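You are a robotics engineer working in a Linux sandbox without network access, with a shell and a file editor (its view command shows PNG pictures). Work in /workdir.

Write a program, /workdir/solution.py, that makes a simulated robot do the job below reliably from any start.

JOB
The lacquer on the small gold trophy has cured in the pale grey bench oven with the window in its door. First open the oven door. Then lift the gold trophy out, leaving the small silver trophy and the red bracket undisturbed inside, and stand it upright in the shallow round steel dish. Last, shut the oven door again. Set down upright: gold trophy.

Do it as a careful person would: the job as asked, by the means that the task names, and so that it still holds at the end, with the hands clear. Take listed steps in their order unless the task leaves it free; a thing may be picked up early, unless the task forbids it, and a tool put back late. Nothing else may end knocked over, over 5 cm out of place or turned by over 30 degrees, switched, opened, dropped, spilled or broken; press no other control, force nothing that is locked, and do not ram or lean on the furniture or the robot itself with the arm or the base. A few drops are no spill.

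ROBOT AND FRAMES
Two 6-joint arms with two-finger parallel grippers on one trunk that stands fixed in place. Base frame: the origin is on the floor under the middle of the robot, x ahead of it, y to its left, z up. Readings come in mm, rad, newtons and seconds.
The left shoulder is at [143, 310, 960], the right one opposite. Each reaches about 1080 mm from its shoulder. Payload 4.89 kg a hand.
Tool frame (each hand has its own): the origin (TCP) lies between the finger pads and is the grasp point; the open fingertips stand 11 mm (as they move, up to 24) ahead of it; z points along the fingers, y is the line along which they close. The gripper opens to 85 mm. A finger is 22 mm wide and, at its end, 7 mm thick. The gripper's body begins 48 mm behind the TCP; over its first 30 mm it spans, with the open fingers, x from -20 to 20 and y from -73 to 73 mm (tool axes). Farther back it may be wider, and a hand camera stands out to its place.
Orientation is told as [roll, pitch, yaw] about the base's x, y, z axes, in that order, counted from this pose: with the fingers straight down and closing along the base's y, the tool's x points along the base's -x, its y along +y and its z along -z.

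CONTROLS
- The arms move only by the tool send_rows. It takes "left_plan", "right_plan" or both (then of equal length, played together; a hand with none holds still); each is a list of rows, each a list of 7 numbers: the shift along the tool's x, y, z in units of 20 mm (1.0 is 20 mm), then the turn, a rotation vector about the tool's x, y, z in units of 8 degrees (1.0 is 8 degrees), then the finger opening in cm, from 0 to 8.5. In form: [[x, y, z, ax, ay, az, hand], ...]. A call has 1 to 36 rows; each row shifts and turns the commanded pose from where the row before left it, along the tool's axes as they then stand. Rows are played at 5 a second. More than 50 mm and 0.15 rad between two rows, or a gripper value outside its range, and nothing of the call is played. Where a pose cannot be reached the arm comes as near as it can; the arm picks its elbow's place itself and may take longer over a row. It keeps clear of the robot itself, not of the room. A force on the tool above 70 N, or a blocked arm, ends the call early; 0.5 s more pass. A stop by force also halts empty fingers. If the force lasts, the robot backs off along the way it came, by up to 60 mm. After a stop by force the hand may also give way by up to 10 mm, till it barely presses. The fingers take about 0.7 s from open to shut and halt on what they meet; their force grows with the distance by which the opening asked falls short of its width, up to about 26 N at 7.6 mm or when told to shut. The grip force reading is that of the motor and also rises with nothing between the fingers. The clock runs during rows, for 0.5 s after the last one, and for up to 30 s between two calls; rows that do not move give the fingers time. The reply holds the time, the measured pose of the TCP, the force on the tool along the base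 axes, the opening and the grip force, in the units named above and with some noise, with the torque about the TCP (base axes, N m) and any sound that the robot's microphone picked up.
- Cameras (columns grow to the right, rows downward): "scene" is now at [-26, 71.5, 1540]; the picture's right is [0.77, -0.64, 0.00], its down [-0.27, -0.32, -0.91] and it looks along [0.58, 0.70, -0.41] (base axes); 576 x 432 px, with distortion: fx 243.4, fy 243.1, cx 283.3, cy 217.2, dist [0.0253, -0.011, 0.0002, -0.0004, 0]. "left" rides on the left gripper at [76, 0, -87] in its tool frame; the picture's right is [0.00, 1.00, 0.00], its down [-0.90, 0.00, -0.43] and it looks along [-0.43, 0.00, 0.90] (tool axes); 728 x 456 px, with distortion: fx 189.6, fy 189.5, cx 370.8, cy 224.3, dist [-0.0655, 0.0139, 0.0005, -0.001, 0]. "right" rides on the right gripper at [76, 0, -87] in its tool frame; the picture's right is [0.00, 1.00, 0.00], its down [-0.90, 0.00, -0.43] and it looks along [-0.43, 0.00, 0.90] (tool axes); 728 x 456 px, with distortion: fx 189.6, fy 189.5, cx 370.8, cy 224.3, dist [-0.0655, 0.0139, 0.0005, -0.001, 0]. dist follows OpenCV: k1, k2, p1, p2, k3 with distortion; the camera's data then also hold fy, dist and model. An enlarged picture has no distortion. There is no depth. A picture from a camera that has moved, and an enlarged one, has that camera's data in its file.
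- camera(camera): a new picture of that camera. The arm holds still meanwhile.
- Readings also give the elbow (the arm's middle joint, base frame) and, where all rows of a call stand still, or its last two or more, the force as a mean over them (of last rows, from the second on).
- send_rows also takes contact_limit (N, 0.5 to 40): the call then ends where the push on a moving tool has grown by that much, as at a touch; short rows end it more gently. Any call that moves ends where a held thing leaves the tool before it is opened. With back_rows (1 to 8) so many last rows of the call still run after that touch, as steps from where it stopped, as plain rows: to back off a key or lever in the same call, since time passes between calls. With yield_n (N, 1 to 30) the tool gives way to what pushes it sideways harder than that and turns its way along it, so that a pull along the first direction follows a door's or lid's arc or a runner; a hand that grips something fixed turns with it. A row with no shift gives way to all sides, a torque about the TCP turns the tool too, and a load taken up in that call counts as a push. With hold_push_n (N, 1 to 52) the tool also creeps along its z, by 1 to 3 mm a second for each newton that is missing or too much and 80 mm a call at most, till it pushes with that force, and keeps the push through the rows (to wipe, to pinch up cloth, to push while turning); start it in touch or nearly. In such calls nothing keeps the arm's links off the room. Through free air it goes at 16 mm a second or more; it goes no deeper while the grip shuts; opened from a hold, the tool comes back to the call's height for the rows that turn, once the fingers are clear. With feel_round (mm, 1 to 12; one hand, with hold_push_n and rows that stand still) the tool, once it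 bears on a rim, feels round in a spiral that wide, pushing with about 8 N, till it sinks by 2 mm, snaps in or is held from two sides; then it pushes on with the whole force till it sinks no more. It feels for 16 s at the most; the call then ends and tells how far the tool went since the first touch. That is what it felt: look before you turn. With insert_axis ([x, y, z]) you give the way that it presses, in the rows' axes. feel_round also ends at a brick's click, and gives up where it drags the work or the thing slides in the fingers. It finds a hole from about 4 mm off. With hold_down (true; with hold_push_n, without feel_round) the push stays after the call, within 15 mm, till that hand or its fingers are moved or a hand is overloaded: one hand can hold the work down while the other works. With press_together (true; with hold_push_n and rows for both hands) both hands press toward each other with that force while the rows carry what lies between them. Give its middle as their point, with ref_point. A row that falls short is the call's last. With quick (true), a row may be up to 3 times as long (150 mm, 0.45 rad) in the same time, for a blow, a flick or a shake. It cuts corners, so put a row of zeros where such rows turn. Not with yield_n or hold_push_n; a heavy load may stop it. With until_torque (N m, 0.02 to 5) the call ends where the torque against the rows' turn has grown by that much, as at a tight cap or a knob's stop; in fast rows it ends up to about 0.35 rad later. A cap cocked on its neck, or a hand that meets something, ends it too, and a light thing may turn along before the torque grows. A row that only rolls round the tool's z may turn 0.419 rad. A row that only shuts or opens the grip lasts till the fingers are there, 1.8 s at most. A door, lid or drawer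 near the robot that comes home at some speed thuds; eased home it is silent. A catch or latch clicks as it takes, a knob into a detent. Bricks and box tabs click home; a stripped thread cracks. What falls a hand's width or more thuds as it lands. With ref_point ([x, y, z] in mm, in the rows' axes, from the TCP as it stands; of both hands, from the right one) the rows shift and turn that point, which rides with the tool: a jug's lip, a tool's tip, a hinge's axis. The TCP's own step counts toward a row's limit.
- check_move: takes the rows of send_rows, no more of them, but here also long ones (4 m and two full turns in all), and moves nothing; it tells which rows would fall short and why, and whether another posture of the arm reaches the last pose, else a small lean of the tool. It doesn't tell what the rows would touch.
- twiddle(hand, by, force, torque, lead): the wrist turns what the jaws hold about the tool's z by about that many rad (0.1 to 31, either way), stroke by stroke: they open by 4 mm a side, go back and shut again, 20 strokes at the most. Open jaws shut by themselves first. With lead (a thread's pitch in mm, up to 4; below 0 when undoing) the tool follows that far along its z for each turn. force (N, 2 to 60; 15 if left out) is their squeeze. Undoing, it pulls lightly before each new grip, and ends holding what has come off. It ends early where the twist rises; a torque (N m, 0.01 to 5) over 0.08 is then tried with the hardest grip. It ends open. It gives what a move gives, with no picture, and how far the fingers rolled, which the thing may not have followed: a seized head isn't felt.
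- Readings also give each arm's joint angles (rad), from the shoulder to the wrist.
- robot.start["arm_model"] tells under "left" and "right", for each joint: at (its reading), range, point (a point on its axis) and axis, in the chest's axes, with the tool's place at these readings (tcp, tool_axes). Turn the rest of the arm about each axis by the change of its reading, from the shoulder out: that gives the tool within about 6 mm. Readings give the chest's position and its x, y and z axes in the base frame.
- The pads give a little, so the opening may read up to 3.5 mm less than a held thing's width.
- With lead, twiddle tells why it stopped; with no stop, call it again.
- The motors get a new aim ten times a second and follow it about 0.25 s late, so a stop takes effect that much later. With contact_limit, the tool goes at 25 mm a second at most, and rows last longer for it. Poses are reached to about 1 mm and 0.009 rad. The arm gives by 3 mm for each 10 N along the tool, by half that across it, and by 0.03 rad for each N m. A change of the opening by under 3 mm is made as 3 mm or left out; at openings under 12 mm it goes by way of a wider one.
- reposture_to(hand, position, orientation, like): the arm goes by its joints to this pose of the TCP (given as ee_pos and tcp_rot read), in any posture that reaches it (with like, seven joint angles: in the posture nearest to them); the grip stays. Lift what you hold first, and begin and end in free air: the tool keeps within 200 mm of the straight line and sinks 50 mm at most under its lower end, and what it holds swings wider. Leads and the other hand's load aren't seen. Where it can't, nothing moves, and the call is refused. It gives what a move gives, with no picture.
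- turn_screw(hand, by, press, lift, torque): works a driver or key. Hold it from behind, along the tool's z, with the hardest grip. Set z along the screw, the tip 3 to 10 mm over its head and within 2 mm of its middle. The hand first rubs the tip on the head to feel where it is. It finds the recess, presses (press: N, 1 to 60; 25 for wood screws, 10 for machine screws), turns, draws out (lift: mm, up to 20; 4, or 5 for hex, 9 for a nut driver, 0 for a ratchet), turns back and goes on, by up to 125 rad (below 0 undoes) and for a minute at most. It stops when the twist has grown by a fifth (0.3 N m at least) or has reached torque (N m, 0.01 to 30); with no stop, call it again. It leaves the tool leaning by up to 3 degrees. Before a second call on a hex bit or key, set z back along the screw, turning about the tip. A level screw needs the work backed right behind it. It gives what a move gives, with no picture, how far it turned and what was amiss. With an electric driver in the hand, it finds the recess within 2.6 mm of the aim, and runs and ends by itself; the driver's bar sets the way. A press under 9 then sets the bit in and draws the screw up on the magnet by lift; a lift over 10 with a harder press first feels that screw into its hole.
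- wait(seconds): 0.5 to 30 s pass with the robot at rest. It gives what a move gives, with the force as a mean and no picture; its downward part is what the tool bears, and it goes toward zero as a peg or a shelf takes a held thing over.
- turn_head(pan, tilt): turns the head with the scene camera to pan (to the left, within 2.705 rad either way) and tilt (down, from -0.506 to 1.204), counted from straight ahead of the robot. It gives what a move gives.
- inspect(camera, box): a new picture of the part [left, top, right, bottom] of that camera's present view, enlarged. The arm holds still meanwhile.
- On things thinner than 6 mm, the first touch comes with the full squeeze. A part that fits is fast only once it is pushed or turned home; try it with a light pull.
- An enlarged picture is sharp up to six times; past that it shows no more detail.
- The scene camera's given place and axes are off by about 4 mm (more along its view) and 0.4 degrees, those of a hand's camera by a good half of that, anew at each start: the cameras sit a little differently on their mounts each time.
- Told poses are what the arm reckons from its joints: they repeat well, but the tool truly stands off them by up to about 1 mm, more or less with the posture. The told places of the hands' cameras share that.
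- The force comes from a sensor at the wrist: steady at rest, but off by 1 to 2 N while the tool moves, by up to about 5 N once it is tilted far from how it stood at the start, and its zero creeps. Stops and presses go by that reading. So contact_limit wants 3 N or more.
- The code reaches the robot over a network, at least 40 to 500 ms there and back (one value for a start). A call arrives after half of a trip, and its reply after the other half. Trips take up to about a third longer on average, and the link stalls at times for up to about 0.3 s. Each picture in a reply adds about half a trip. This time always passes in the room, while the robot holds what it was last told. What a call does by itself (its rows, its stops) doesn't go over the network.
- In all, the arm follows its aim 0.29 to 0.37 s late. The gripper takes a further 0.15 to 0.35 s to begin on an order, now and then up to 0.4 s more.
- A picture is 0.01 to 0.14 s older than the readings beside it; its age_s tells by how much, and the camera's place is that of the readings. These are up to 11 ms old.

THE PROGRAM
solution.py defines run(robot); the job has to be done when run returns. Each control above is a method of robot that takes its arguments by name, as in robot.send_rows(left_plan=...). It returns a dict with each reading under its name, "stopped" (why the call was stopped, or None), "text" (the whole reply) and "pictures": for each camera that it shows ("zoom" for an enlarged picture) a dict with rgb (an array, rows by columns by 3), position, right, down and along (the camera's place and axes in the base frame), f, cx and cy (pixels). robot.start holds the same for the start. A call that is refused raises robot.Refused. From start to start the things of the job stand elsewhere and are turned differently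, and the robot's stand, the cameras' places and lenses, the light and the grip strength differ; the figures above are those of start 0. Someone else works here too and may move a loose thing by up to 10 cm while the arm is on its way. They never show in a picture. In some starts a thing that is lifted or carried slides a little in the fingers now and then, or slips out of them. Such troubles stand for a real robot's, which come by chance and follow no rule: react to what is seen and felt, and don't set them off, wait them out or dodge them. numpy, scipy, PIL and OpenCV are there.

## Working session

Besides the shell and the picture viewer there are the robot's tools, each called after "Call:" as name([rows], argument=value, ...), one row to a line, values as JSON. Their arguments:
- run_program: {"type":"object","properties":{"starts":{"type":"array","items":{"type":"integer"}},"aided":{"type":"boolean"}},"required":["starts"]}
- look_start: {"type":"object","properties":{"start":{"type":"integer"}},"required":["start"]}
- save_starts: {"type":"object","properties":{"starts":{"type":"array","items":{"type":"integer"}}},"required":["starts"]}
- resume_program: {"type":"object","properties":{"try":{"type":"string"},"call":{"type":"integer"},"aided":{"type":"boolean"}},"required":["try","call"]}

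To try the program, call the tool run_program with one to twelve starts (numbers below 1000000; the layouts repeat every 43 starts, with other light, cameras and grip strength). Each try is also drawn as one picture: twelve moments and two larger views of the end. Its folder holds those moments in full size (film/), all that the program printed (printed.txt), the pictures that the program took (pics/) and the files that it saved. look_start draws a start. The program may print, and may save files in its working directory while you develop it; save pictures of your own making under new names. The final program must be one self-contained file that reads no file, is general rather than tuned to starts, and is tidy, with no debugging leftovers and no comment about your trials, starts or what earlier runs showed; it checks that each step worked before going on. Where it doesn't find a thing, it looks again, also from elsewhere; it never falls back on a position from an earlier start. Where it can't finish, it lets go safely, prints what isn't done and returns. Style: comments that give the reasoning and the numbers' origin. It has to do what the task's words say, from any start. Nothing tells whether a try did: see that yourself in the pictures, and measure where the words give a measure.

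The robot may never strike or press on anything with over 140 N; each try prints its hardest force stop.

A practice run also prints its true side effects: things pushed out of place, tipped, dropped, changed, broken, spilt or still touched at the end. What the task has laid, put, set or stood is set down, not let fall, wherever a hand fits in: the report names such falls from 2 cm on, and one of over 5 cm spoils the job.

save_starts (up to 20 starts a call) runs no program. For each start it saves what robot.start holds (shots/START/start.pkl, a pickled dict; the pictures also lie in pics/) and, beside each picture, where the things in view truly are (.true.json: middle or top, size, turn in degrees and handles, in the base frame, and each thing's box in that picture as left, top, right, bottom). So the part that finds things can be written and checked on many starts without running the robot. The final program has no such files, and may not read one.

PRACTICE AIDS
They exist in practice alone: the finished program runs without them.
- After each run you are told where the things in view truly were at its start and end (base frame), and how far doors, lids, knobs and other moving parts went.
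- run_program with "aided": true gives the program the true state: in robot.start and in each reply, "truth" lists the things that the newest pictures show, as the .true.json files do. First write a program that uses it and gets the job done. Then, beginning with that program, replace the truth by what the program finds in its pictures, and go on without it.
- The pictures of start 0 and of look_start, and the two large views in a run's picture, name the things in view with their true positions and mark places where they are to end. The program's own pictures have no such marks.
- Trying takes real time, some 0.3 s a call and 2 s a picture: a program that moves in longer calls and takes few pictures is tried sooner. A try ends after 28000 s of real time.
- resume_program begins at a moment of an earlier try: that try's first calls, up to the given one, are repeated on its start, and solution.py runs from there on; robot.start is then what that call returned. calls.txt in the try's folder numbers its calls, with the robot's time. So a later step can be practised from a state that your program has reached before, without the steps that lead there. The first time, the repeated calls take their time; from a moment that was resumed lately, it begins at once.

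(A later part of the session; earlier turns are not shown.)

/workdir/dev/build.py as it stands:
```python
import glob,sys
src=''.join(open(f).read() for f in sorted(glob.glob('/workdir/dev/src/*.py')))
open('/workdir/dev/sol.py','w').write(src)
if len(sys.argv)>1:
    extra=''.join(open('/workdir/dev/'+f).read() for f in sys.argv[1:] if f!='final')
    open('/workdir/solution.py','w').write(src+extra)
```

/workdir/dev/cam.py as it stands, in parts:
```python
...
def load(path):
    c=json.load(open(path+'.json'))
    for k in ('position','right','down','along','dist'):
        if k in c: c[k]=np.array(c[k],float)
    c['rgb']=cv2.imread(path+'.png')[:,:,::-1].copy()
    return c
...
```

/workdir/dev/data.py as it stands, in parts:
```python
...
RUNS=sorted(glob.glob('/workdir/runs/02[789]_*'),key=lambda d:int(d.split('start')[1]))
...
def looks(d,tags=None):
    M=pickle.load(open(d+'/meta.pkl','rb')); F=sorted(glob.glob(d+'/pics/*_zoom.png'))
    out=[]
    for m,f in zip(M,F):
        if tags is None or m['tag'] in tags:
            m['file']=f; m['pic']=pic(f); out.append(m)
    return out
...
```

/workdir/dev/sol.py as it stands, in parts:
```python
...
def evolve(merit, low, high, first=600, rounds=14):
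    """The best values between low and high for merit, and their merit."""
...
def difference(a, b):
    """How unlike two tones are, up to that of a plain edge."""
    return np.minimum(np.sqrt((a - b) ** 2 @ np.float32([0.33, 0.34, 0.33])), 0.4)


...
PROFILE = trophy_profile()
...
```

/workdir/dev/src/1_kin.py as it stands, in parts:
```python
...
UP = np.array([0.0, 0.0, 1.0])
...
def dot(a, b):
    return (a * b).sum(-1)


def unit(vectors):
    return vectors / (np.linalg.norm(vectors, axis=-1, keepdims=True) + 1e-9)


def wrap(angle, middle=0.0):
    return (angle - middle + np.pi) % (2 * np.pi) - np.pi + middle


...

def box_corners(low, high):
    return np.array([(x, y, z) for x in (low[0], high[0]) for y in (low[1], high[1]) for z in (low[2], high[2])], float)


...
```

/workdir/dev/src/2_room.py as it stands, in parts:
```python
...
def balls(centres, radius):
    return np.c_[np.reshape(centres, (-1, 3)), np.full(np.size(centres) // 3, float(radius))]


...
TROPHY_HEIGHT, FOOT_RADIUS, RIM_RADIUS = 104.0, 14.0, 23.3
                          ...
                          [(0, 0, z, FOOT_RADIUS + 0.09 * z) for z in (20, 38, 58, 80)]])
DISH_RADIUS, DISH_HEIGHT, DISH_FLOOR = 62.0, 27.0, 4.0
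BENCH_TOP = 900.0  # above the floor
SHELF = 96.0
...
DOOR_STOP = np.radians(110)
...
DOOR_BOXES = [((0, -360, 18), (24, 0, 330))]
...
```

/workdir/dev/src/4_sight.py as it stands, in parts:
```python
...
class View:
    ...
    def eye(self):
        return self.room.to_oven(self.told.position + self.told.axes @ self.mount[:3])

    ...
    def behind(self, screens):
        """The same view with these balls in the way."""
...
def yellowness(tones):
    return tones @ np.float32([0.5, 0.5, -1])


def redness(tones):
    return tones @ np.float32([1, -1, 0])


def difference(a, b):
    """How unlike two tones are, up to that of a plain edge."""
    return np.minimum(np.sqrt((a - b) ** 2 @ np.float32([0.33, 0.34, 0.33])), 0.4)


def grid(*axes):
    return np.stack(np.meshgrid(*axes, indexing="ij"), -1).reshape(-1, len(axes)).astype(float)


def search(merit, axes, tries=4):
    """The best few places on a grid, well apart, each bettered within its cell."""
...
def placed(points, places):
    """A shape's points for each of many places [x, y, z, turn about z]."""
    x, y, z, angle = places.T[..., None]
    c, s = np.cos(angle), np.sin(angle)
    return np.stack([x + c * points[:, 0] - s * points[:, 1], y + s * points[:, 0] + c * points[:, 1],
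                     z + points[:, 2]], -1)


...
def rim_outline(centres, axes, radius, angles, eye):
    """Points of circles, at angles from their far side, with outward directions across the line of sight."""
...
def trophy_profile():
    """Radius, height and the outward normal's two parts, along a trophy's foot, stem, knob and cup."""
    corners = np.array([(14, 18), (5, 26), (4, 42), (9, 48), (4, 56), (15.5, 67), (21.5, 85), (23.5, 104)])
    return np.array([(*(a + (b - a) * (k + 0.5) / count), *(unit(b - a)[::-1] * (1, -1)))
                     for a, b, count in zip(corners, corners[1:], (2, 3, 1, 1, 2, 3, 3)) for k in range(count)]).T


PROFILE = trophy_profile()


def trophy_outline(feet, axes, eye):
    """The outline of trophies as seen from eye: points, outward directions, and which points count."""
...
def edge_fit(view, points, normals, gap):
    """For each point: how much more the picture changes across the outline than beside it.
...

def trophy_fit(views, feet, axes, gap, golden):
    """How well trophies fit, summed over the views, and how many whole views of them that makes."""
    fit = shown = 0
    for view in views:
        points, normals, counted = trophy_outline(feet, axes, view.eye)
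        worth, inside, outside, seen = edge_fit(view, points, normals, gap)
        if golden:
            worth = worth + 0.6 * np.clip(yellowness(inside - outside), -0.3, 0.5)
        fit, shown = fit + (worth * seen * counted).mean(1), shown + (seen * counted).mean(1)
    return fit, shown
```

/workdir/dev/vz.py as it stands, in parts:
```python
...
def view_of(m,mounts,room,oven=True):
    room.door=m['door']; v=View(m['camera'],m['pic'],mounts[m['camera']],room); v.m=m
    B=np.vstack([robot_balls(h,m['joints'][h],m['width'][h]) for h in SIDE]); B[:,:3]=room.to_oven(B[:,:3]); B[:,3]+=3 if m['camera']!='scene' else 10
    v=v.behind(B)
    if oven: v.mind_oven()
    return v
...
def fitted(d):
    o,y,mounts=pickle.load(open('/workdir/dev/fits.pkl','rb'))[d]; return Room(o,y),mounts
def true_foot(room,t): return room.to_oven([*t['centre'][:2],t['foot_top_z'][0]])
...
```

View /workdir/dev/v.png

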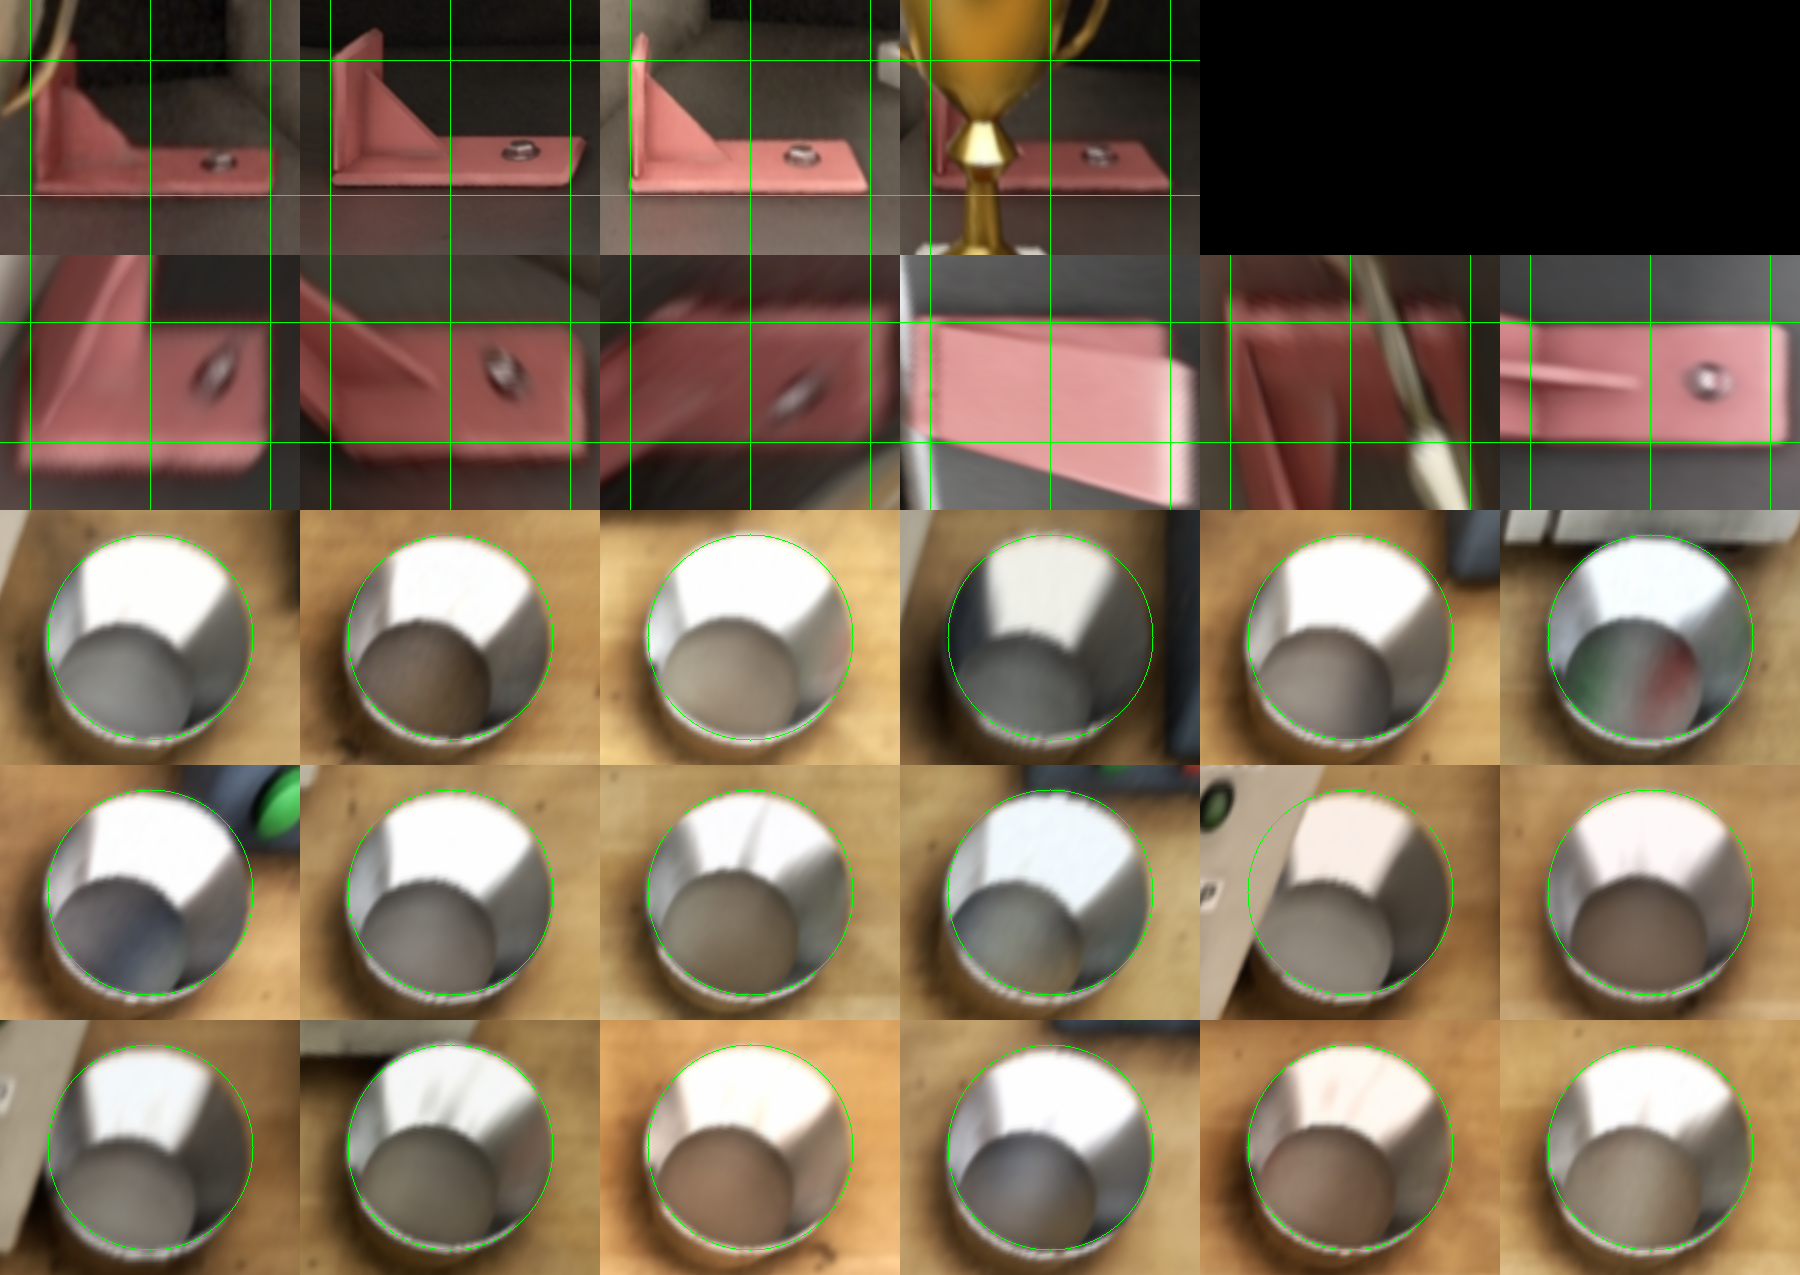

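```bash
cd /workdir/dev; python3 - <<'EOF'
p='/workdir/dev/src/4_sight.py'; s=open(p).read()
s=s[:s.index("def trophy_fit(")]
s+='''def trophy_fit(views, feet, axes, gap, golden=True):
    """How well trophies fit, summed over the views, and how many whole views of them that makes."""
    fit = shown = 0
    axes = np.broadcast_to(axes, feet.shape)
    for view in views:
        points, normals, counted = trophy_outline(feet, axes, view.eye)
        worth, inside, outside, seen = edge_fit(view, points, normals, gap)
        if golden:
            worth = worth + 0.6 * np.clip(yellowness(inside - outside), -0.3, 0.5)
        fit, shown = fit + (worth * seen * counted).mean(1), shown + (seen * counted).mean(1)
    return fit, shown


def fit_trophy(views, trophy, shift, lean, golden=True):
    """Move a trophy by up to shift along each axis, and lean it, till it fits best.

    Returns it with how plainly it is seen: 0.3 to 0.5 for the gold one, about 0.2
    for the silver one, and near 0 where there is none or too little of it shows.
    """
    def moved(changes):
        axes = unit(trophy.axis + changes[..., 3:])
        return trophy.foot + changes[..., :3] + CUP * (trophy.axis - axes), axes

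    def merit(changes, gap):  # what the pictures leave open stays as it was
        return trophy_fit(views, *moved(changes), gap, golden)[0] - 0.004 * ((changes / (scope + 1e-6)) ** 2).sum(1)

    scope = np.r_[np.broadcast_to(shift, 3), [lean] * 3]
    rough, _ = evolve(lambda changes: merit(changes, 3.5), -scope, scope, 500, 9)
    near = np.minimum(scope, [4, 4, 4, 0.08, 0.08, 0.08])
    best, _ = evolve(lambda changes: merit(changes, 1.3), rough - near, rough + near, 200, 8)
    fit, shown = trophy_fit(views, *moved(best[None]), 1.3, golden)
    return Trophy(*moved(best)), fit[0] / max(shown[0], 0.7)


def trophy_screens(trophy):
    """What a trophy hides, as balls."""
    return np.array([(*(trophy.foot + height * trophy.axis), radius)
                     for height, radius in ((92, 27), (75, 23), (50, 13), (33, 10), (12, 24))])


def spot_trophy(views, area, level, golden=True, lying=False, other=None):
    """The best fit of a trophy that stands or lies at this level within an area, as from fit_trophy.

    other: the other trophy, if that is known.
    """
    def laid(places):  # places give where the cup is, and the heading from the foot to it
        axes = leaning(places[:, 2], LYING_TILT * lying)
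        return np.c_[places[:, :2] - CUP * axes[:, :2], np.full(len(axes), level + LYING_FOOT * lying)], axes

    def merit(places):
        taken = other is not None and np.linalg.norm(places[:, :2] - other.foot[:2], axis=1) < 2 * RIM_RADIUS - 6
        return trophy_fit(views, *laid(places), step * 0.6, golden)[0] - 9 * taken

    if other is not None:
        views = [view.behind(trophy_screens(other)) for view in views]
    step = 8 if lying else 5
    headings = np.arange(0, 2 * np.pi, 0.3) if lying else [0]
    rough = np.array(search(merit, [np.arange(*area[0], step), np.arange(*area[1], step), headings]))
    trophy = Trophy(*(part[0] for part in laid(rough[:1])))
    return fit_trophy(views, trophy, (6, 6, 3 * lying), 0.15 * lying, golden)


def spot_bracket(views):
    """The bracket's [x, y, turn] on the shelf, or None.  It is an angle plate, 80 by 40 mm and 45 mm tall."""
    def outline(margin):
        length, half, height = 40 + margin, 20 + margin, 45 + margin
        return np.vstack([grid([-20, 0, 20, 36], [-half, half], [4]), grid([length], [-12, 0, 12], [4]),
                          grid([-37.5], [-half, half], [10, 25, 40]), grid([-37.5], [-12, 0, 12], [height])])

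    def merit(places, margin=5):
        worth = 0
        for view in views:
            for shape, weight in ((outline(-margin), 1), (outline(margin), -0.5)):
                tones, seen = view.tones(placed(shape, places))
                pink = redness(tones) - 0.4 * yellowness(tones)  # gold and wood are red too, but more yellow
                worth = worth + weight * (np.clip(pink - 0.1, 0, 0.25) * seen).mean(1)
        return worth / (0.25 * len(views))

    rough = search(merit, [np.arange(*SHELF_AREA[0], 12), np.arange(*SHELF_AREA[1], 12), [SHELF], np.arange(0, 6.3, 0.35)])
    scope = np.array([8, 8, 0, 0.2])
    place, worth = max((evolve(lambda places: merit(places, 2), near - scope, near + scope, 150, 6) for near in rough),
                       key=lambda pair: pair[1])
    return place[[0, 1, 3]], worth


def spot_dish(views, area):
    """The middle of the dish's floor within an area, or None.  Its rim parts grey steel from yellow wood."""
    def fit(places, gap):
        centres, total, shown = np.c_[places, np.full(len(places), DISH_HEIGHT - 1)], 0, 0
        for view in views:
            rim = rim_outline(centres, UP[None], DISH_RADIUS, np.arange(0, 6.2, 0.26), view.eye)
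            worth, inside, outside, seen = edge_fit(view, *rim, gap)
            total = total + ((worth + np.clip(yellowness(outside - inside), -0.2, 0.3)) * seen).mean(1)
            shown = shown + seen.mean(1)
        return total / np.maximum(shown, 0.8)

    rough = search(lambda places: fit(places, 6), [np.arange(*area[0], 8), np.arange(*area[1], 8)])
    found = [evolve(lambda places: fit(places, 2.5), near - 7, near + 7, 60, 4) for near in rough]
    place, worth = max(found, key=lambda pair: pair[1])
    return np.r_[place, DISH_FLOOR], worth, max([w for p, w in found if np.linalg.norm(p - place) > 30], default=0)
'''
s=s.replace("PROFILE = trophy_profile()\n","PROFILE = trophy_profile()\nCUP = 75.0  # about where the trophy's outline has its middle\nSHELF_AREA = ((55, 335), (-310, -45))\n")
open(p,'w').write(s)
p='/workdir/dev/src/2_room.py'; s=open(p).read()
s=s.replace("DISH_RADIUS, DISH_HEIGHT","LYING_TILT, LYING_FOOT = np.radians(85), 13.5  # how that cone lies: its tilt, and the height of the foot's middle\nTrophy = namedtuple(\"Trophy\", \"foot axis\")  # the middle of its foot, and the direction to its cup\nDISH_RADIUS, DISH_HEIGHT",1)
open(p,'w').write(s)
p='/workdir/dev/src/1_kin.py'; s=open(p).read()
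s=s.replace("def box_corners(","def leaning(heading, tilt):\n    \"\"\"The direction that leans from the upright by tilt, toward heading.\"\"\"\n    heading, tilt = np.broadcast_arrays(heading, tilt)\n    return np.stack([np.sin(tilt) * np.cos(heading), np.sin(tilt) * np.sin(heading), np.cos(tilt)], -1)\n\n\ndef box_corners(")
open(p,'w').write(s)
EOF
python3 build.py
cat > g7.py <<'EOF'
from vz import *
for d in RUNS[1:]:
    room,mounts=fitted(d); L=[m for m in looks(d,['inside','front']) if m['tag']=='inside' or m['camera']=='scene']; T=L[0]['truth']; V=[view_of(m,mounts,room) for m in L]
    t=time.time(); g,_=spot_trophy(V,SHELF_AREA,SHELF); s,ms=spot_trophy(V,SHELF_AREA,SHELF,False,other=g)
    g,mg=fit_trophy([v.behind(trophy_screens(s)) for v in V],g,(5,5,0),0)
    VV=[v.behind(np.r_[trophy_screens(s),trophy_screens(g)]) for v in V]
    s2,m2=spot_trophy([v.behind(trophy_screens(s)+[0,0,0,8]) for v in VV],SHELF_AREA,SHELF,False,other=g)
    print(d[-2:],(g.foot-true_foot(room,T['gold']))[:2],'%.2f'%mg,(s.foot-true_foot(room,T['silver']))[:2],'%.2f (%.2f at %3.0f)'%(ms,m2,np.linalg.norm(s2.foot-s.foot)),end=' | ')
    b,mb=spot_bracket(VV); tb=T['powdered bracket']; print(b[:2]-true_foot(room,tb)[:2],'%.1f %.2f'%(np.degrees(wrap(b[2]+room.yaw-np.radians(tb['yaw']))),mb),end=' | ')
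    G=[view_of(m,mounts,room) for m in looks(d,['ground'])]; x,md,m2=spot_dish(G,((-170,330),(-1000,400)))
    print((x-true_foot(room,T['steel parts dish']))[:2],'%.2f (%.2f)'%(md,m2),'%.1fs'%(time.time()-t))
EOF
(ulimit -v 1400000; python3 g7.py)
```

```text
44 [-0.6  0.6] 0.47 [-0.93  0.79] 0.22 (0.24 at   6) | [1.85 1.03] 6.4 0.61 | [-1.33  1.87] 0.59 (0.20) 1.5s
46 [ 0.08 -0.47] 0.46 [-1.11 -0.11] 0.27 (0.16 at  10) | [3.85 0.71] -1.5 0.72 | [-1.15  3.22] 0.59 (0.17) 1.5s
47 [3.73 1.7 ] 0.41 [2.28 0.02] 0.25 (0.13 at  10) | [ 1.26 -5.09] 11.1 0.66 | [-0.5   1.29] 0.52 (0.16) 1.5s
48 [0.49 0.81] 0.43 [-0.8   0.95] 0.23 (0.15 at   7) | [-7.53  2.53] -0.6 0.64 | [-0.84  2.4 ] 0.51 (0.21) 1.5s
49 [-0.3   0.06] 0.38 [-0.47  0.01] 0.23 (0.16 at   8) | [ 4.67 -4.23] -10.3 0.54 | [-2.42  2.24] 0.55 (0.16) 1.5s
50 [ 0.19 -0.01] 0.52 [ 1.76 -0.21] 0.22 (0.20 at   7) | [ 1.48 -0.41] -0.3 0.75 | [-2.27  1.36] 0.49 (0.19) 1.5s
51 [-0.38  0.37] 0.47 [-0.14  0.2 ] 0.25 (0.09 at  31) | [-1.56 -3.37] 7.8 0.61 | [-1.65  1.85] 0.52 (0.20) 1.5s
52 [-0.56 -1.28] 0.38 [-3.73 -1.13] 0.24 (0.20 at   6) | [-4.43  0.03] 0.9 0.66 | [-2.13  0.27] 0.60 (0.14) 1.5s
53 [ 1.42 -0.6 ] 0.32 [-1.26  0.21] 0.18 (0.12 at   9) | [-4.82 -2.6 ] -3.2 0.63 | [-1.54  1.18] 0.56 (0.25) 1.5s
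54 [-0.49 -1.41] 0.46 [-1.38 -1.62] 0.23 (0.16 at   7) | [-9.62 -3.02] -1.0 0.51 | [-2.16  1.27] 0.53 (0.21) 1.5s
55 [-0.35  1.  ] 0.36 [-0.17  0.68] 0.18 (0.17 at   7) | [-5.93 -0.67] -2.0 0.62 | [-2.01  1.09] 0.55 (0.27) 1.5s
56 [-0.47  0.61] 0.44 [-0.51  0.54] 0.23 (0.12 at  11) | [0.05 2.33] 2.7 0.40 | [-0.58  0.79] 0.54 (0.17) 1.5s
57 [-0.23  0.24] 0.38 [-0.13  0.21] 0.18 (0.11 at  14) | [ 2.24 -0.33] -0.1 0.61 | [-3.01  2.66] 0.53 (0.22) 1.5s
58 [-0.5   1.13] 0.36 [-0.43  0.46] 0.28 (0.18 at   7) | [-9.74  1.03] 3.3 0.41 | [-1.28  1.24] 0.53 (0.18) 1.5s
59 [-0.71  0.54] 0.39 [-0.97  0.05] 0.23 (0.14 at   8) | [7.38 2.4 ] -0.5 0.64 | [-0.54  2.33] 0.55 (0.17) 1.5s
60 [ 0.31 -0.59] 0.46 [ 0.53 -1.78] 0.21 (0.14 at   8) | [-5.79 -3.32] 1.5 0.64 | [-2.94 -0.05] 0.55 (0.22) 1.5s
61 [0.21 0.08] 0.39 [ 1.33 -0.28] 0.24 (0.16 at  11) | [ 4.72 -1.65] -1.1 0.52 | [-1.59  1.86] 0.56 (0.21) 1.5s
63 [-2.58  0.75] 0.37 [-0.41  0.06] 0.25 (0.21 at   7) | [2.44 0.42] -0.4 0.63 | [-1.77  1.81] 0.58 (0.19) 1.5s
66 [-0.35 -0.4 ] 0.33 [-0.42 -0.1 ] 0.19 (0.10 at  12) | [ 4.68 -0.15] -1.3 0.76 | [-2.22  3.05] 0.44 (0.21) 1.5s
70 [0.32 0.14] 0.51 [ 0.08 -0.3 ] 0.22 (0.18 at   6) | [1.06 1.66] -0.6 0.60 | [-0.33  1.47] 0.58 (0.17) 1.5s
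74 [ 0.87 -0.62] 0.44 [ 0.31 -0.7 ] 0.25 (0.18 at   7) | [-6.16 -4.52] -3.4 0.41 | [-0.72 -0.31] 0.51 (0.19) 1.5s
```

```bash
cd /workdir/dev; cat > g8.py <<'EOF'
from vz import *
import sol
D=[]
for d in RUNS[1:]:
    room,mounts=fitted(d); L=[m for m in looks(d,['inside','front']) if m['tag']=='inside' or m['camera']=='scene']; T=L[0]['truth']; V=[view_of(m,mounts,room) for m in L]
    g,s=(Trophy(true_foot(room,T[k]),UP) for k in('gold','silver'))
    D.append((g,s,[v.behind(trophy_screens(s)) for v in V],[v.behind(trophy_screens(g)) for v in V]))
    for v in D[-1][2]+D[-1][3]: v.rays=None
def run(name,gap):
    E=[];W=[]
    for g,s,Vg,Vs in D:
        e=[];w=[]
        for t,V,go in((g,Vg,True),(s,Vs,False)):
            x,m=evolve(lambda c:trophy_fit(V,t.foot+np.c_[c,0*c[:,0]],UP,gap,go)[0],[-6,-6],[6,6],150,5); e+=list(x); w.append(m/trophy_fit(V,t.foot[None],UP,gap,go)[1][0])
        E.append(e);W.append(w)
    E=np.array(E); print(name,gap,'mean',E.mean(0),'std',E.std(0),'max',np.abs(E).max(0),'worth',np.min(W,0),np.mean(W,0))
run('clip',1.3); run('clip',0.7)
nrm=lambda a,b: np.sqrt((a - b) ** 2 @ np.float32([0.33, 0.34, 0.33]))
sol.difference=lambda a,b:(lambda d:d/(1+d/0.5))(nrm(a,b))
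run('soft',1.3); run('soft',0.7)
def ef(view, points, normals, gap):
    (inside, seen), (outside, seen_too), (beyond, _), (deep,_) = (view.tones(points + k * gap * normals) for k in (-1, 1, 3,-3))
    return sol.difference(inside, outside) - 0.35 * sol.difference(outside, beyond)- 0.35 * sol.difference(inside, deep), inside, outside, seen & seen_too
sol.edge_fit=ef
run('sym',1.3); run('sym',0.7)
EOF
(ulimit -v 2000000; python3 g8.py)
```

```text
clip 1.3 mean [-0.05  0.14 -0.48 -0.1 ] std [1.42 0.78 1.59 0.69] max [4.25 1.75 4.38 1.85] worth [0.33 0.18] [0.42 0.23]
clip 0.7 mean [-0.19  0.05 -0.54 -0.02] std [1.36 0.71 1.45 0.7 ] max [3.62 1.5  4.57 1.79] worth [0.2  0.12] [0.26 0.16]
soft 1.3 mean [-0.14  0.13 -0.5  -0.06] std [1.28 0.74 1.49 0.7 ] max [4.23 1.75 4.48 1.78] worth [0.27 0.12] [0.34 0.16]
soft 0.7 mean [-0.41 -0.05 -0.2  -0.11] std [1.37 0.75 1.82 0.71] max [4.37 1.8  5.04 1.87] worth [0.16 0.07] [0.21 0.1 ]
sym 1.3 mean [-0.25  0.11 -0.59  0.01] std [1.24 0.77 1.42 0.69] max [3.9  1.63 4.14 1.64] worth [0.27 0.11] [0.32 0.14]
sym 0.7 mean [-0.58 -0.08 -0.3   0.03] std [1.4  0.81 1.42 0.71] max [3.58 2.29 3.94 1.83] worth [0.16 0.07] [0.2  0.09]
```

```bash
cd /workdir/dev; python3 - <<'EOF'
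s=open('g8.py').read()
s=s.replace("t.foot+np.c_[c,0*c[:,0]],UP,gap,go)[0],[-6,-6],[6,6],150,5)","t.foot+c,UP,gap,go)[0],[-6,-6,-3],[6,6,3],250,7)")
s=s.replace("; run('clip',0.7)","").replace("; run('soft',0.7)","").replace("; run('sym',0.7)","")
open('g8.py','w').write(s)
EOF
(ulimit -v 2000000; python3 g8.py)
cat > g9.py <<'EOF'
from vz import *
for d in RUNS[1:]:
    room,mounts=fitted(d); L=looks(d,['near','gripped']); out=[]
    for m in L:
        T=m['truth']; g,s=(Trophy(true_foot(room,T[k]),UP) for k in('gold','silver')); v=view_of(m,mounts,room).behind(trophy_screens(s))
        if np.linalg.norm(g.foot-true_foot(room,L[0]['truth']['gold']))>15: continue
        f,w=fit_trophy([v],g,(8,8,2),0); sh=trophy_fit([v],g.foot[None],UP,1.3)[1][0]
        out.append('%s %3.0f %s w%.2f s%.1f'%(m['tag'][0],np.linalg.norm(v.eye-g.foot-75*UP),np.round(f.foot-g.foot,1),w,sh))
    print(d[-2:],' | '.join(out))
EOF
(ulimit -v 1400000; python3 g9.py)
```

```text
clip 1.3 mean [-0.56  0.05  0.42 -1.9  -0.06  0.89] std [1.62 0.78 1.   2.08 0.74 1.  ] max [3.98 1.72 2.17 5.81 1.76 3.  ] worth [0.33 0.18] [0.43 0.24]
soft 1.3 mean [-0.67  0.05  0.4  -1.81 -0.04  0.74] std [1.44 0.76 0.93 2.16 0.73 0.92] max [3.39 1.56 1.96 5.91 1.73 3.  ] worth [0.27 0.13] [0.35 0.17]
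sym 1.3 mean [-0.47  0.09  0.14 -1.22  0.06  0.37] std [1.5  0.73 0.9  2.   0.73 0.94] max [3.54 1.61 1.83 5.39 1.65 2.75] worth [0.27 0.11] [0.33 0.15]
44 n 341 [2.6 2.4 0.8] w0.62 s1.0 | n 237 [1.2 1.9 0.6] w0.64 s1.0 | n 172 [-2.7  2.1  0.4] w0.53 s1.0 | g 117 [ 0.5  1.3 -0.3] w0.50 s0.6
46 n 363 [3.  2.4 0.7] w0.59 s1.0 | n 239 [3.9 1.8 0.1] w0.58 s1.0 | n 171 [ 3.7  1.7 -0.5] w0.51 s1.0 | g 120 [ 1.  -0.4  0.9] w0.51 s1.0
47 n 333 [ 1.4 -1.  -0.2] w0.12 s0.1 | n 202 [ 0.  0. -0.] w0.00 s0.0 | n 135 [ 0.3 -0.3  1.1] w0.62 s1.0 | g 125 [-0.8 -0.5  1.3] w0.58 s0.9
48 n 357 [1.2 2.6 0.3] w0.50 s1.0 | n 234 [1.2 2.2 0.1] w0.52 s1.0 | n 180 [1.9 2.1 0.5] w0.47 s1.0 | g 118 [-0.7 -0.5  0.2] w0.47 s0.6
49 n 337 [-1.2 -1.9  0.7] w0.57 s1.0 | n 231 [ 2.3 -0.4 -1.9] w0.55 s1.0 | n 151 [ 1.7 -0.2 -1.3] w0.48 s0.9 | g 122 [ 1.1 -0.2 -1. ] w0.38 s0.7
50 n 358 [-0.8  0.7 -1.5] w0.48 s0.8 | n 242 [ 0.7 -0.2 -2. ] w0.51 s0.8 | n 159 [ 1.7  0.  -1.4] w0.47 s0.7 | g 124 [ 2.1 -0.2 -2.3] w0.35 s0.5
51 n 363 [ 2.6  1.4 -0.7] w0.54 s1.0 | n 235 [ 3.7  3.2 -0.2] w0.58 s0.9 | n 368 [ 2.   1.4 -0.3] w0.56 s1.0 | n 228 [ 5.1  4.1 -0.9] w0.60 s0.9 | n 363 [ 1.6  1.5 -0.3] w0.55 s1.0 | n 249 [ 1.4  2.3 -0.1] w0.59 s1.0 | n 170 [0.3 2.3 0. ] w0.56 s1.0 | n 357 [-0.9  0.7  0.7] w0.52 s1.0 | n 230 [ 3.7  4.1 -0.4] w0.60 s0.8
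52 n 337 [ 0.1 -1.3  0. ] w0.58 s1.0 | n 249 [-3.2 -2.2 -0.6] w0.58 s1.0 | n 169 [ 1.2  0.3 -0. ] w0.51 s1.0 | g 113 [ 0.4  0.7 -0. ] w0.44 s0.7
53 n 371 [ 1.5 -1.2 -0.4] w0.24 s0.2 | n 250 [-0.9  2.1 -0.5] w0.02 s0.0 | n 183 [ 0. -0. -0.] w0.00 s0.0 | g 116 [ 2.6 -0.4  0.7] w0.52 s1.0
54 n 361 [ 0.  -1.   0.6] w0.64 s1.0 | n 250 [-0.9 -1.7  0.3] w0.64 s1.0 | n 176 [-2.1 -1.9 -0.2] w0.59 s1.0 | g 120 [ 0.9 -0.7  0. ] w0.51 s0.6
55 n 365 [4.5 2.2 2.1] w0.56 s1.0 | n 273 [6.5 4.  0.3] w0.56 s1.0 | n 191 [2.4 0.5 2.5] w0.51 s0.9 | g 135 [ 1.7 -0.1  1.6] w0.38 s0.6
56 n 336 [-3.4  1.3  0. ] w0.62 s1.0 | n 227 [-3.6  2.  -0.1] w0.61 s1.0 | n 163 [-0.2  1.1 -0.3] w0.59 s1.0 | g 115 [ 5.6 -0.3 -1.9] w0.57 s0.9
57 n 344 [-1.  -0.8  0. ] w0.57 s1.0 | n 251 [ 0.6 -0.2 -1. ] w0.58 s1.0 | n 185 [ 0.5 -0.3  0.5] w0.59 s1.0 | g 116 [ 5.2 -0.  -1.3] w0.49 s0.9
58 n 341 [-0.5 -1.7  0.8] w0.46 s1.0 | n 246 [ 1.  -1.  -0.2] w0.46 s1.0 | n 189 [ 2.2 -0.2 -0.7] w0.46 s0.8 | g 143 [ 4.3  0.1 -0.8] w0.18 s0.2
59 n 362 [1.6 1.4 1. ] w0.57 s1.0 | n 241 [1.2 0.7 1.3] w0.56 s1.0 | n 183 [1.7 1.5 0.3] w0.55 s0.9 | g 129 [1.6 1.7 0.3] w0.38 s0.6
60 n 346 [ 0.2  0.3 -0.6] w0.63 s1.0 | n 242 [ 0.   1.2 -0.2] w0.63 s1.0 | n 176 [-2.1  0.9 -0.3] w0.61 s1.0 | g 119 [1.6 2.  0.1] w0.48 s0.6
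61 n 346 [3.8 0.7 0.8] w0.64 s1.0 | n 245 [ 4.6 -1.3  1.4] w0.57 s1.0 | n 171 [-0.3  1.4  0.1] w0.54 s1.0 | n 346 [2.1 1.2 0.9] w0.64 s1.0 | n 252 [2.1 0.  1.5] w0.53 s1.0 | n 170 [-0.7  1.8  0.2] w0.53 s1.0 | n 349 [3.8 0.5 0.9] w0.64 s1.0 | n 247 [ 2.8 -0.2  1.5] w0.53 s1.0 | n 176 [-0.1  1.3  0.4] w0.54 s1.0 | n 342 [2.5 0.9 0.8] w0.62 s1.0 | n 235 [ 4.  -0.7  0.8] w0.53 s1.0 | n 163 [-0.3  1.2  0.6] w0.56 s1.0
63 n 336 [ 0. -0.  0.] w0.00 s0.0 | n 234 [ -4.6 -11.   -1.3] w0.08 s0.1 | n 174 [ 1.1  0.6 -0.5] w0.45 s0.9 | g 112 [-2.   0.9  0.1] w0.32 s0.7
66 n 340 [3.1 0.9 2.4] w0.56 s1.0 | n 231 [ 3.4 -0.6  2. ] w0.51 s1.0 | n 169 [-1.1  0.3  1.7] w0.49 s1.0 | g 124 [1.3 1.1 1. ] w0.40 s0.5
70 n 354 [ 3.8  1.9 -0.2] w0.60 s1.0 | n 240 [5.1 2.6 0.2] w0.61 s1.0 | n 187 [2.7 1.2 0.7] w0.55 s1.0 | g 118 [1. 1. 0.] w0.55 s0.8
74 n 342 [3.4 1.9 0.4] w0.59 s1.0 | n 249 [3.  1.8 0.3] w0.57 s1.0 | n 177 [0.7 0.5 0.2] w0.51 s1.0 | g 117 [ 2.7  2.  -0.7] w0.46 s0.6
```

```bash
cd /workdir/dev; cat > g10.py <<'EOF'
from vz import *
O=[]
for d in RUNS[1:]:
    room,mounts=fitted(d)
    for m in looks(d,['near','inside']):
        T=m['truth']; g,s=(Trophy(true_foot(room,T[k]),UP) for k in('gold','silver')); v=view_of(m,mounts,room).behind(trophy_screens(s))
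        P,N,C=(a[0] for a in trophy_outline(g.foot[None],UP[None],v.eye)); st=np.linspace(-3,3,31)
        c,seen=v.tones(P[:,None]+st[:,None]*N[:,None]); a,b=c[:,:-6],c[:,6:]
        w=np.sqrt(((a-b)**2).mean(-1))+0.6*yellowness(a-b); o=st[3:-3][w.argmax(1)]; o[~(seen.all(1)&C)]=np.nan; O.append(o)
O=np.array(O); n=PROFILE.shape[1]; S=(O[:,:n]+O[:,n:2*n])/2
print(np.c_[PROFILE.T,np.nanmedian(S,0),np.nanstd(S,0)]); print(np.nanmedian(O[:,2*n:],0))
EOF
(ulimit -v 1400000; python3 g10.py)
python3 - <<'EOF'
import pickle,glob
for d in sorted(glob.glob('/workdir/runs/02[89]*')):
    M=pickle.load(open(d+'/meta.pkl','rb'))
    for m in M:
        if m['tag'] in('lost',) and m['camera']=='scene': print(d[-2:],m['tag'],M[-1]['truth']['gold'],m['origin'])
EOF
```

```text
[[ 11.75  20.     0.66   0.75  -0.5    1.  ]
 [  7.25  24.     0.66   0.75  -0.3    0.86]
 [  4.83  28.67   1.     0.06  -0.15   0.65]
 [  4.5   34.     1.     0.06  -0.1    0.57]
 [  4.17  39.33   1.     0.06  -0.2    0.7 ]
 [  6.5   45.     0.77  -0.64  -0.6    0.9 ]
 [  6.5   52.     0.85   0.53  -0.5    0.99]
 [  6.88  58.75   0.69  -0.72  -0.55   0.77]
 [ 12.62  64.25   0.69  -0.72  -0.6    0.76]
 [ 16.5   70.     0.95  -0.32  -0.55   0.87]
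 [ 18.5   76.     0.95  -0.32  -0.5    0.87]
 [ 20.5   82.     0.95  -0.32  -0.5    0.82]
 [ 21.83  88.17   0.99  -0.1   -0.1    0.8 ]
 [ 22.5   94.5    0.99  -0.1   -0.1    0.82]
 [ 23.17 100.83   0.99  -0.1   -0.4    0.7 ]]
[ 0.   0.4  0.2 -0.4]
46 lost {'name': 'trophy', 'centre': [819.0, 182.0, 919.0], 'size': [43.0, 43.0, 104.0], 'yaw': -36.0, 'tilt': 87, 'foot_top_z': [895.0, 943.0]} [853. 260. 900.]
59 lost {'name': 'trophy', 'centre': [289.0, -38.0, 19.0], 'size': [43.0, 43.0, 104.0], 'yaw': -105.0, 'tilt': 87, 'foot_top_z': [-5.0, 43.0]} [803. 160. 900.]
48 lost {'name': 'trophy', 'centre': [819.0, -38.0, 919.0], 'size': [43.0, 43.0, 104.0], 'yaw': 61.0, 'tilt': 87, 'foot_top_z': [895.0, 943.0]} [853. 260. 900.]
50 lost {'name': 'trophy', 'centre': [715.0, -98.0, 953.0], 'size': [43.0, 43.0, 104.0], 'yaw': 173.0, 'tilt': 2, 'foot_top_z': [900.0, 1005.0]} [753. 160. 900.]
54 lost {'name': 'trophy', 'centre': [833.0, -375.0, 919.0], 'size': [43.0, 43.0, 104.0], 'yaw': -33.0, 'tilt': 87, 'foot_top_z': [895.0, 943.0]} [853. 160. 900.]
56 lost {'name': 'trophy', 'centre': [814.0, 27.0, 919.0], 'size': [43.0, 43.0, 104.0], 'yaw': 52.0, 'tilt': 87, 'foot_top_z': [895.0, 943.0]} [853. 460. 900.]
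```

```bash
cd /workdir/dev; python3 - <<'EOF'
p='/workdir/dev/src/4_sight.py'; s=open(p).read()
s=s.replace("[(14, 18), (5, 26), (4, 42), (9, 48), (4, 56), (15.5, 67), (21.5, 85), (23.5, 104)]","[(13.4, 18), (4.8, 26), (3.7, 42), (8.3, 48), (3.4, 56), (14.8, 67), (21.3, 85), (23.2, 104)]")
a=s.index("def difference("); b=s.index("def grid(")
s=s[:a]+'''def difference(a, b):
    """How unlike two tones are; a very strong edge counts little more than a plain one."""
    distance = np.sqrt((a - b) ** 2 @ np.float32([0.33, 0.34, 0.33]))
    return distance / (0.75 + 1.5 * distance)


'''+s[b:]
a=s.index("def spot_bracket("); b=s.index("def spot_dish(")
s=s[:a]+'''def box_edges(low, high, count):
    """Points on the twelve edges of a box, each with the edge's direction and the way out of the box."""
    middle, half = np.add(low, high) / 2, np.subtract(high, low) / 2
    found = []
    for along in np.eye(3):
        for out in grid(*[[0] if k else [-1, 1] for k in along]):
            found += [(middle + half * (out + share * along), along, out) for share in np.linspace(-0.7, 0.7, count)]
    return np.array(found).transpose(1, 0, 2)


def box_outline(edges, places, eye):
    """Such edges for many places: their points, outward directions across the line of sight, and which are outline."""
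    points, along, out = placed(edges[0], places), *(placed(part, places * [0, 0, 0, 1]) for part in edges[1:])
    toward = unit(eye - points)
    normals = unit(np.cross(along, toward))
    side = dot(normals, out)
    return points, normals * np.sign(side)[..., None], np.abs(side) > 1  # one face shows, the other does not


def spot_bracket(views):
    """The bracket's [x, y, turn] on the shelf, or None.  It is an angle plate, 80 by 40 mm and 45 mm tall."""
    edges = np.hstack([box_edges((-40, -20, 0), (40, 20, 5), 2), box_edges((-40, -20, 5), (-35, 20, 45), 2)])
    body = np.r_[grid([-20, 0, 30], [-10, 10], [4]), grid([-37], [-10, 10], [18, 36])]

    def pink(view, points):  # gold and wood are red too, but more yellow
        tones, seen = view.tones(points)
        return np.clip(4 * (redness(tones) - 0.4 * yellowness(tones) - 0.1), 0, 1), seen

    def filled(places):
        return np.mean([np.multiply(*pink(view, placed(body, places))).mean(1) for view in views], axis=0)

    def outlined(places, gap):
        worth = 0.5 * filled(places)
        for view in views:
            points, normals, counted = box_outline(edges, places, view.eye)
            (inside, seen), (outside, seen_too) = (pink(view, points + k * gap * normals) for k in (-1, 1))
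            worth = worth + 2 * ((inside - outside) * (seen & seen_too & counted)).mean(1) / len(views)
        return worth

    rough = search(filled, [np.arange(*SHELF_AREA[0], 12), np.arange(*SHELF_AREA[1], 12), [SHELF], np.arange(0, 6.3, 0.4)])
    scope = np.array([20, 20, 0, 0.4])
    place, _ = max((evolve(lambda places: outlined(places, 4), near - scope, near + scope, 150, 5) for near in rough),
                   key=lambda pair: pair[1])
    place, worth = evolve(lambda places: outlined(places, 1.5), place - scope / 4, place + scope / 4, 150, 5)
    return place[[0, 1, 3]], worth


def spot_door(views):
    """The door's angle, by the outline of its frame and its handle, and how plainly that shows."""
    edges = np.hstack([box_edges(*DOOR_BOXES[0], 7), box_edges((-39, -334, 135), (-31, -326, 230), 5)])

    def merit(angles, gap):
        worth = 0
        for view in views:
            points, normals, counted = box_outline(edges, np.c_[np.zeros((len(angles), 3)), -angles], view.eye)
            fit, _, _, seen = edge_fit(view, points, normals, gap)
            worth = worth + (fit * (seen & counted)).sum(1) / counted.sum(1)
        return worth / len(views)

    angles = np.arange(-0.02, DOOR_STOP + 0.03, 0.003)
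    worth = merit(angles, 2.5)
    return angles[worth.argmax()], worth.max(), worth[np.abs(angles - angles[worth.argmax()]) > 0.03].max()


'''+s[b:]
open(p,'w').write(s)
p='/workdir/dev/src/2_room.py'; s=open(p).read()
s=s.replace("np.radians(85), 13.5","np.radians(87), 16.3")
open(p,'w').write(s)
EOF
python3 build.py
cat > g11.py <<'EOF'
from vz import *
for d in RUNS:
    room,mounts=fitted(d); L=[m for m in looks(d,['inside','front']) if m['tag']=='inside' or m['camera']=='scene']; print(d[-2:],end=' ')
    if L:
        T=L[0]['truth']; V=[view_of(m,mounts,room) for m in L]; g,s=(Trophy(true_foot(room,T[k]),UP) for k in('gold','silver'))
        VV=[v.behind(np.r_[trophy_screens(s),trophy_screens(g)]) for v in V]; t=time.time()
        b,mb=spot_bracket(VV); tb=T['powdered bracket']; print(b[:2]-true_foot(room,tb)[:2],'%.1f %.2f'%(np.degrees(wrap(b[2]+room.yaw-np.radians(tb['yaw']))),mb),'%.1fs'%(time.time()-t),end=' | ')
    for m in looks(d,['shut','front','end']):
        if m['camera']!='scene': continue
        a,w,w2=spot_door([view_of(m,mounts,room,False)]); print(m['tag'],'%.1f/%.1f %.2f %.2f'%(np.degrees(a),m['truth']['curing oven door']['now'],w,w2),end=' | ')
    print()
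EOF
(ulimit -v 1400000; python3 g11.py)
```

```text
43 shut 14.2/0.0 0.09 0.08 | 
44 [-0.78 -0.54] 2.4 0.95 0.3s | shut 4.0/0.0 0.22 0.22 | front 16.7/108.9 0.10 0.09 | end 4.0/0.0 0.23 0.21 | 
46 [-0.25  0.95] -0.1 1.06 0.3s | shut 3.7/0.0 0.25 0.23 | front 12.1/108.7 0.10 0.08 | 
47 [-0.2  -2.19] 6.2 0.93 0.3s | shut 4.0/0.0 0.21 0.20 | front 17.9/108.8 0.09 0.08 | end 4.0/-0.0 0.21 0.21 | 
48 [1.45 0.79] -1.0 0.93 0.3s | shut 4.4/0.0 0.25 0.24 | front 12.8/108.8 0.10 0.07 | 
49 [ 25.98 -20.4 ] -50.0 0.59 0.3s | shut 4.7/0.0 0.26 0.25 | front 10.9/108.9 0.11 0.08 | end 4.7/0.0 0.26 0.25 | 
50 [ 1.83 -0.68] 0.5 1.01 0.3s | shut 1.3/0.0 0.19 0.18 | front 42.9/108.9 0.09 0.05 | 
51 [-0.8  -0.63] 1.9 0.86 0.3s | shut 3.2/0.0 0.22 0.22 | front 15.7/108.8 0.09 0.07 | end 1.4/0.0 0.22 0.21 | 
52 [-0.24 -1.85] 0.2 1.00 0.3s | shut 4.0/0.0 0.25 0.24 | front 12.3/109.2 0.09 0.08 | end 4.0/-0.0 0.25 0.24 | 
53 [-0.02 -0.15] -0.4 0.94 0.3s | shut 3.3/0.0 0.20 0.20 | front 18.6/108.8 0.09 0.06 | end 1.4/0.0 0.20 0.20 | 
54 [-5.24 -2.1 ] 1.1 0.69 0.3s | shut 4.4/0.0 0.20 0.20 | front 21.9/108.8 0.09 0.07 | end 4.4/0.0 0.20 0.20 | 
55 [ 1.12 -1.21] 0.8 0.84 0.3s | shut 2.6/0.0 0.20 0.19 | front 37.7/108.8 0.07 0.06 | end 2.8/-0.0 0.20 0.19 | 
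56 [-0.4  -1.54] 6.9 0.57 0.3s | shut 0.4/0.0 0.21 0.11 | front -1.1/108.5 0.08 0.07 | 
57 [-0.3  -0.43] -2.1 1.00 0.3s | shut 3.2/0.0 0.24 0.22 | front 11.7/108.8 0.11 0.08 | end 3.2/-0.0 0.25 0.23 | 
58 [-0.78 -0.37] 2.5 0.61 0.3s | shut 0.7/0.0 0.20 0.18 | front 44.4/108.9 0.07 0.06 | end 0.7/-0.0 0.20 0.18 | 
59 [-0.48 -0.31] -1.6 0.80 0.3s | shut 4.0/0.0 0.19 0.18 | front 20.9/108.9 0.09 0.06 | end 4.0/-0.0 0.19 0.18 | 
60 [ 0.11 -1.65] 1.6 0.90 0.3s | shut 0.9/0.0 0.23 0.16 | front 1.8/108.7 0.10 0.09 | end 0.9/0.0 0.24 0.16 | 
61 [-0.44 -1.47] 1.5 0.68 0.3s | shut 0.6/0.0 0.20 0.13 | front 16.7/108.8 0.08 0.07 | end -0.6/-0.0 0.20 0.18 | 
63 [-0.73  0.31] 1.4 1.00 0.3s | shut 3.8/0.0 0.21 0.21 | front 18.8/109.0 0.09 0.07 | end 4.2/-0.0 0.22 0.21 | 
66 [ 2.43 -0.46] -0.7 1.05 0.3s | shut 3.5/0.0 0.21 0.20 | front 17.9/108.8 0.09 0.08 | end 3.7/0.0 0.21 0.20 | 
70 [0.   0.34] 1.8 1.02 0.3s | shut 0.7/0.0 0.19 0.18 | front 25.2/108.8 0.07 0.06 | end 0.7/0.0 0.19 0.19 | 
74 [ 0.42 -1.01] 1.6 0.65 0.3s | shut 4.5/0.0 0.24 0.24 | front 10.4/109.1 0.12 0.09 | end 3.5/-0.0 0.24 0.24 | 
```

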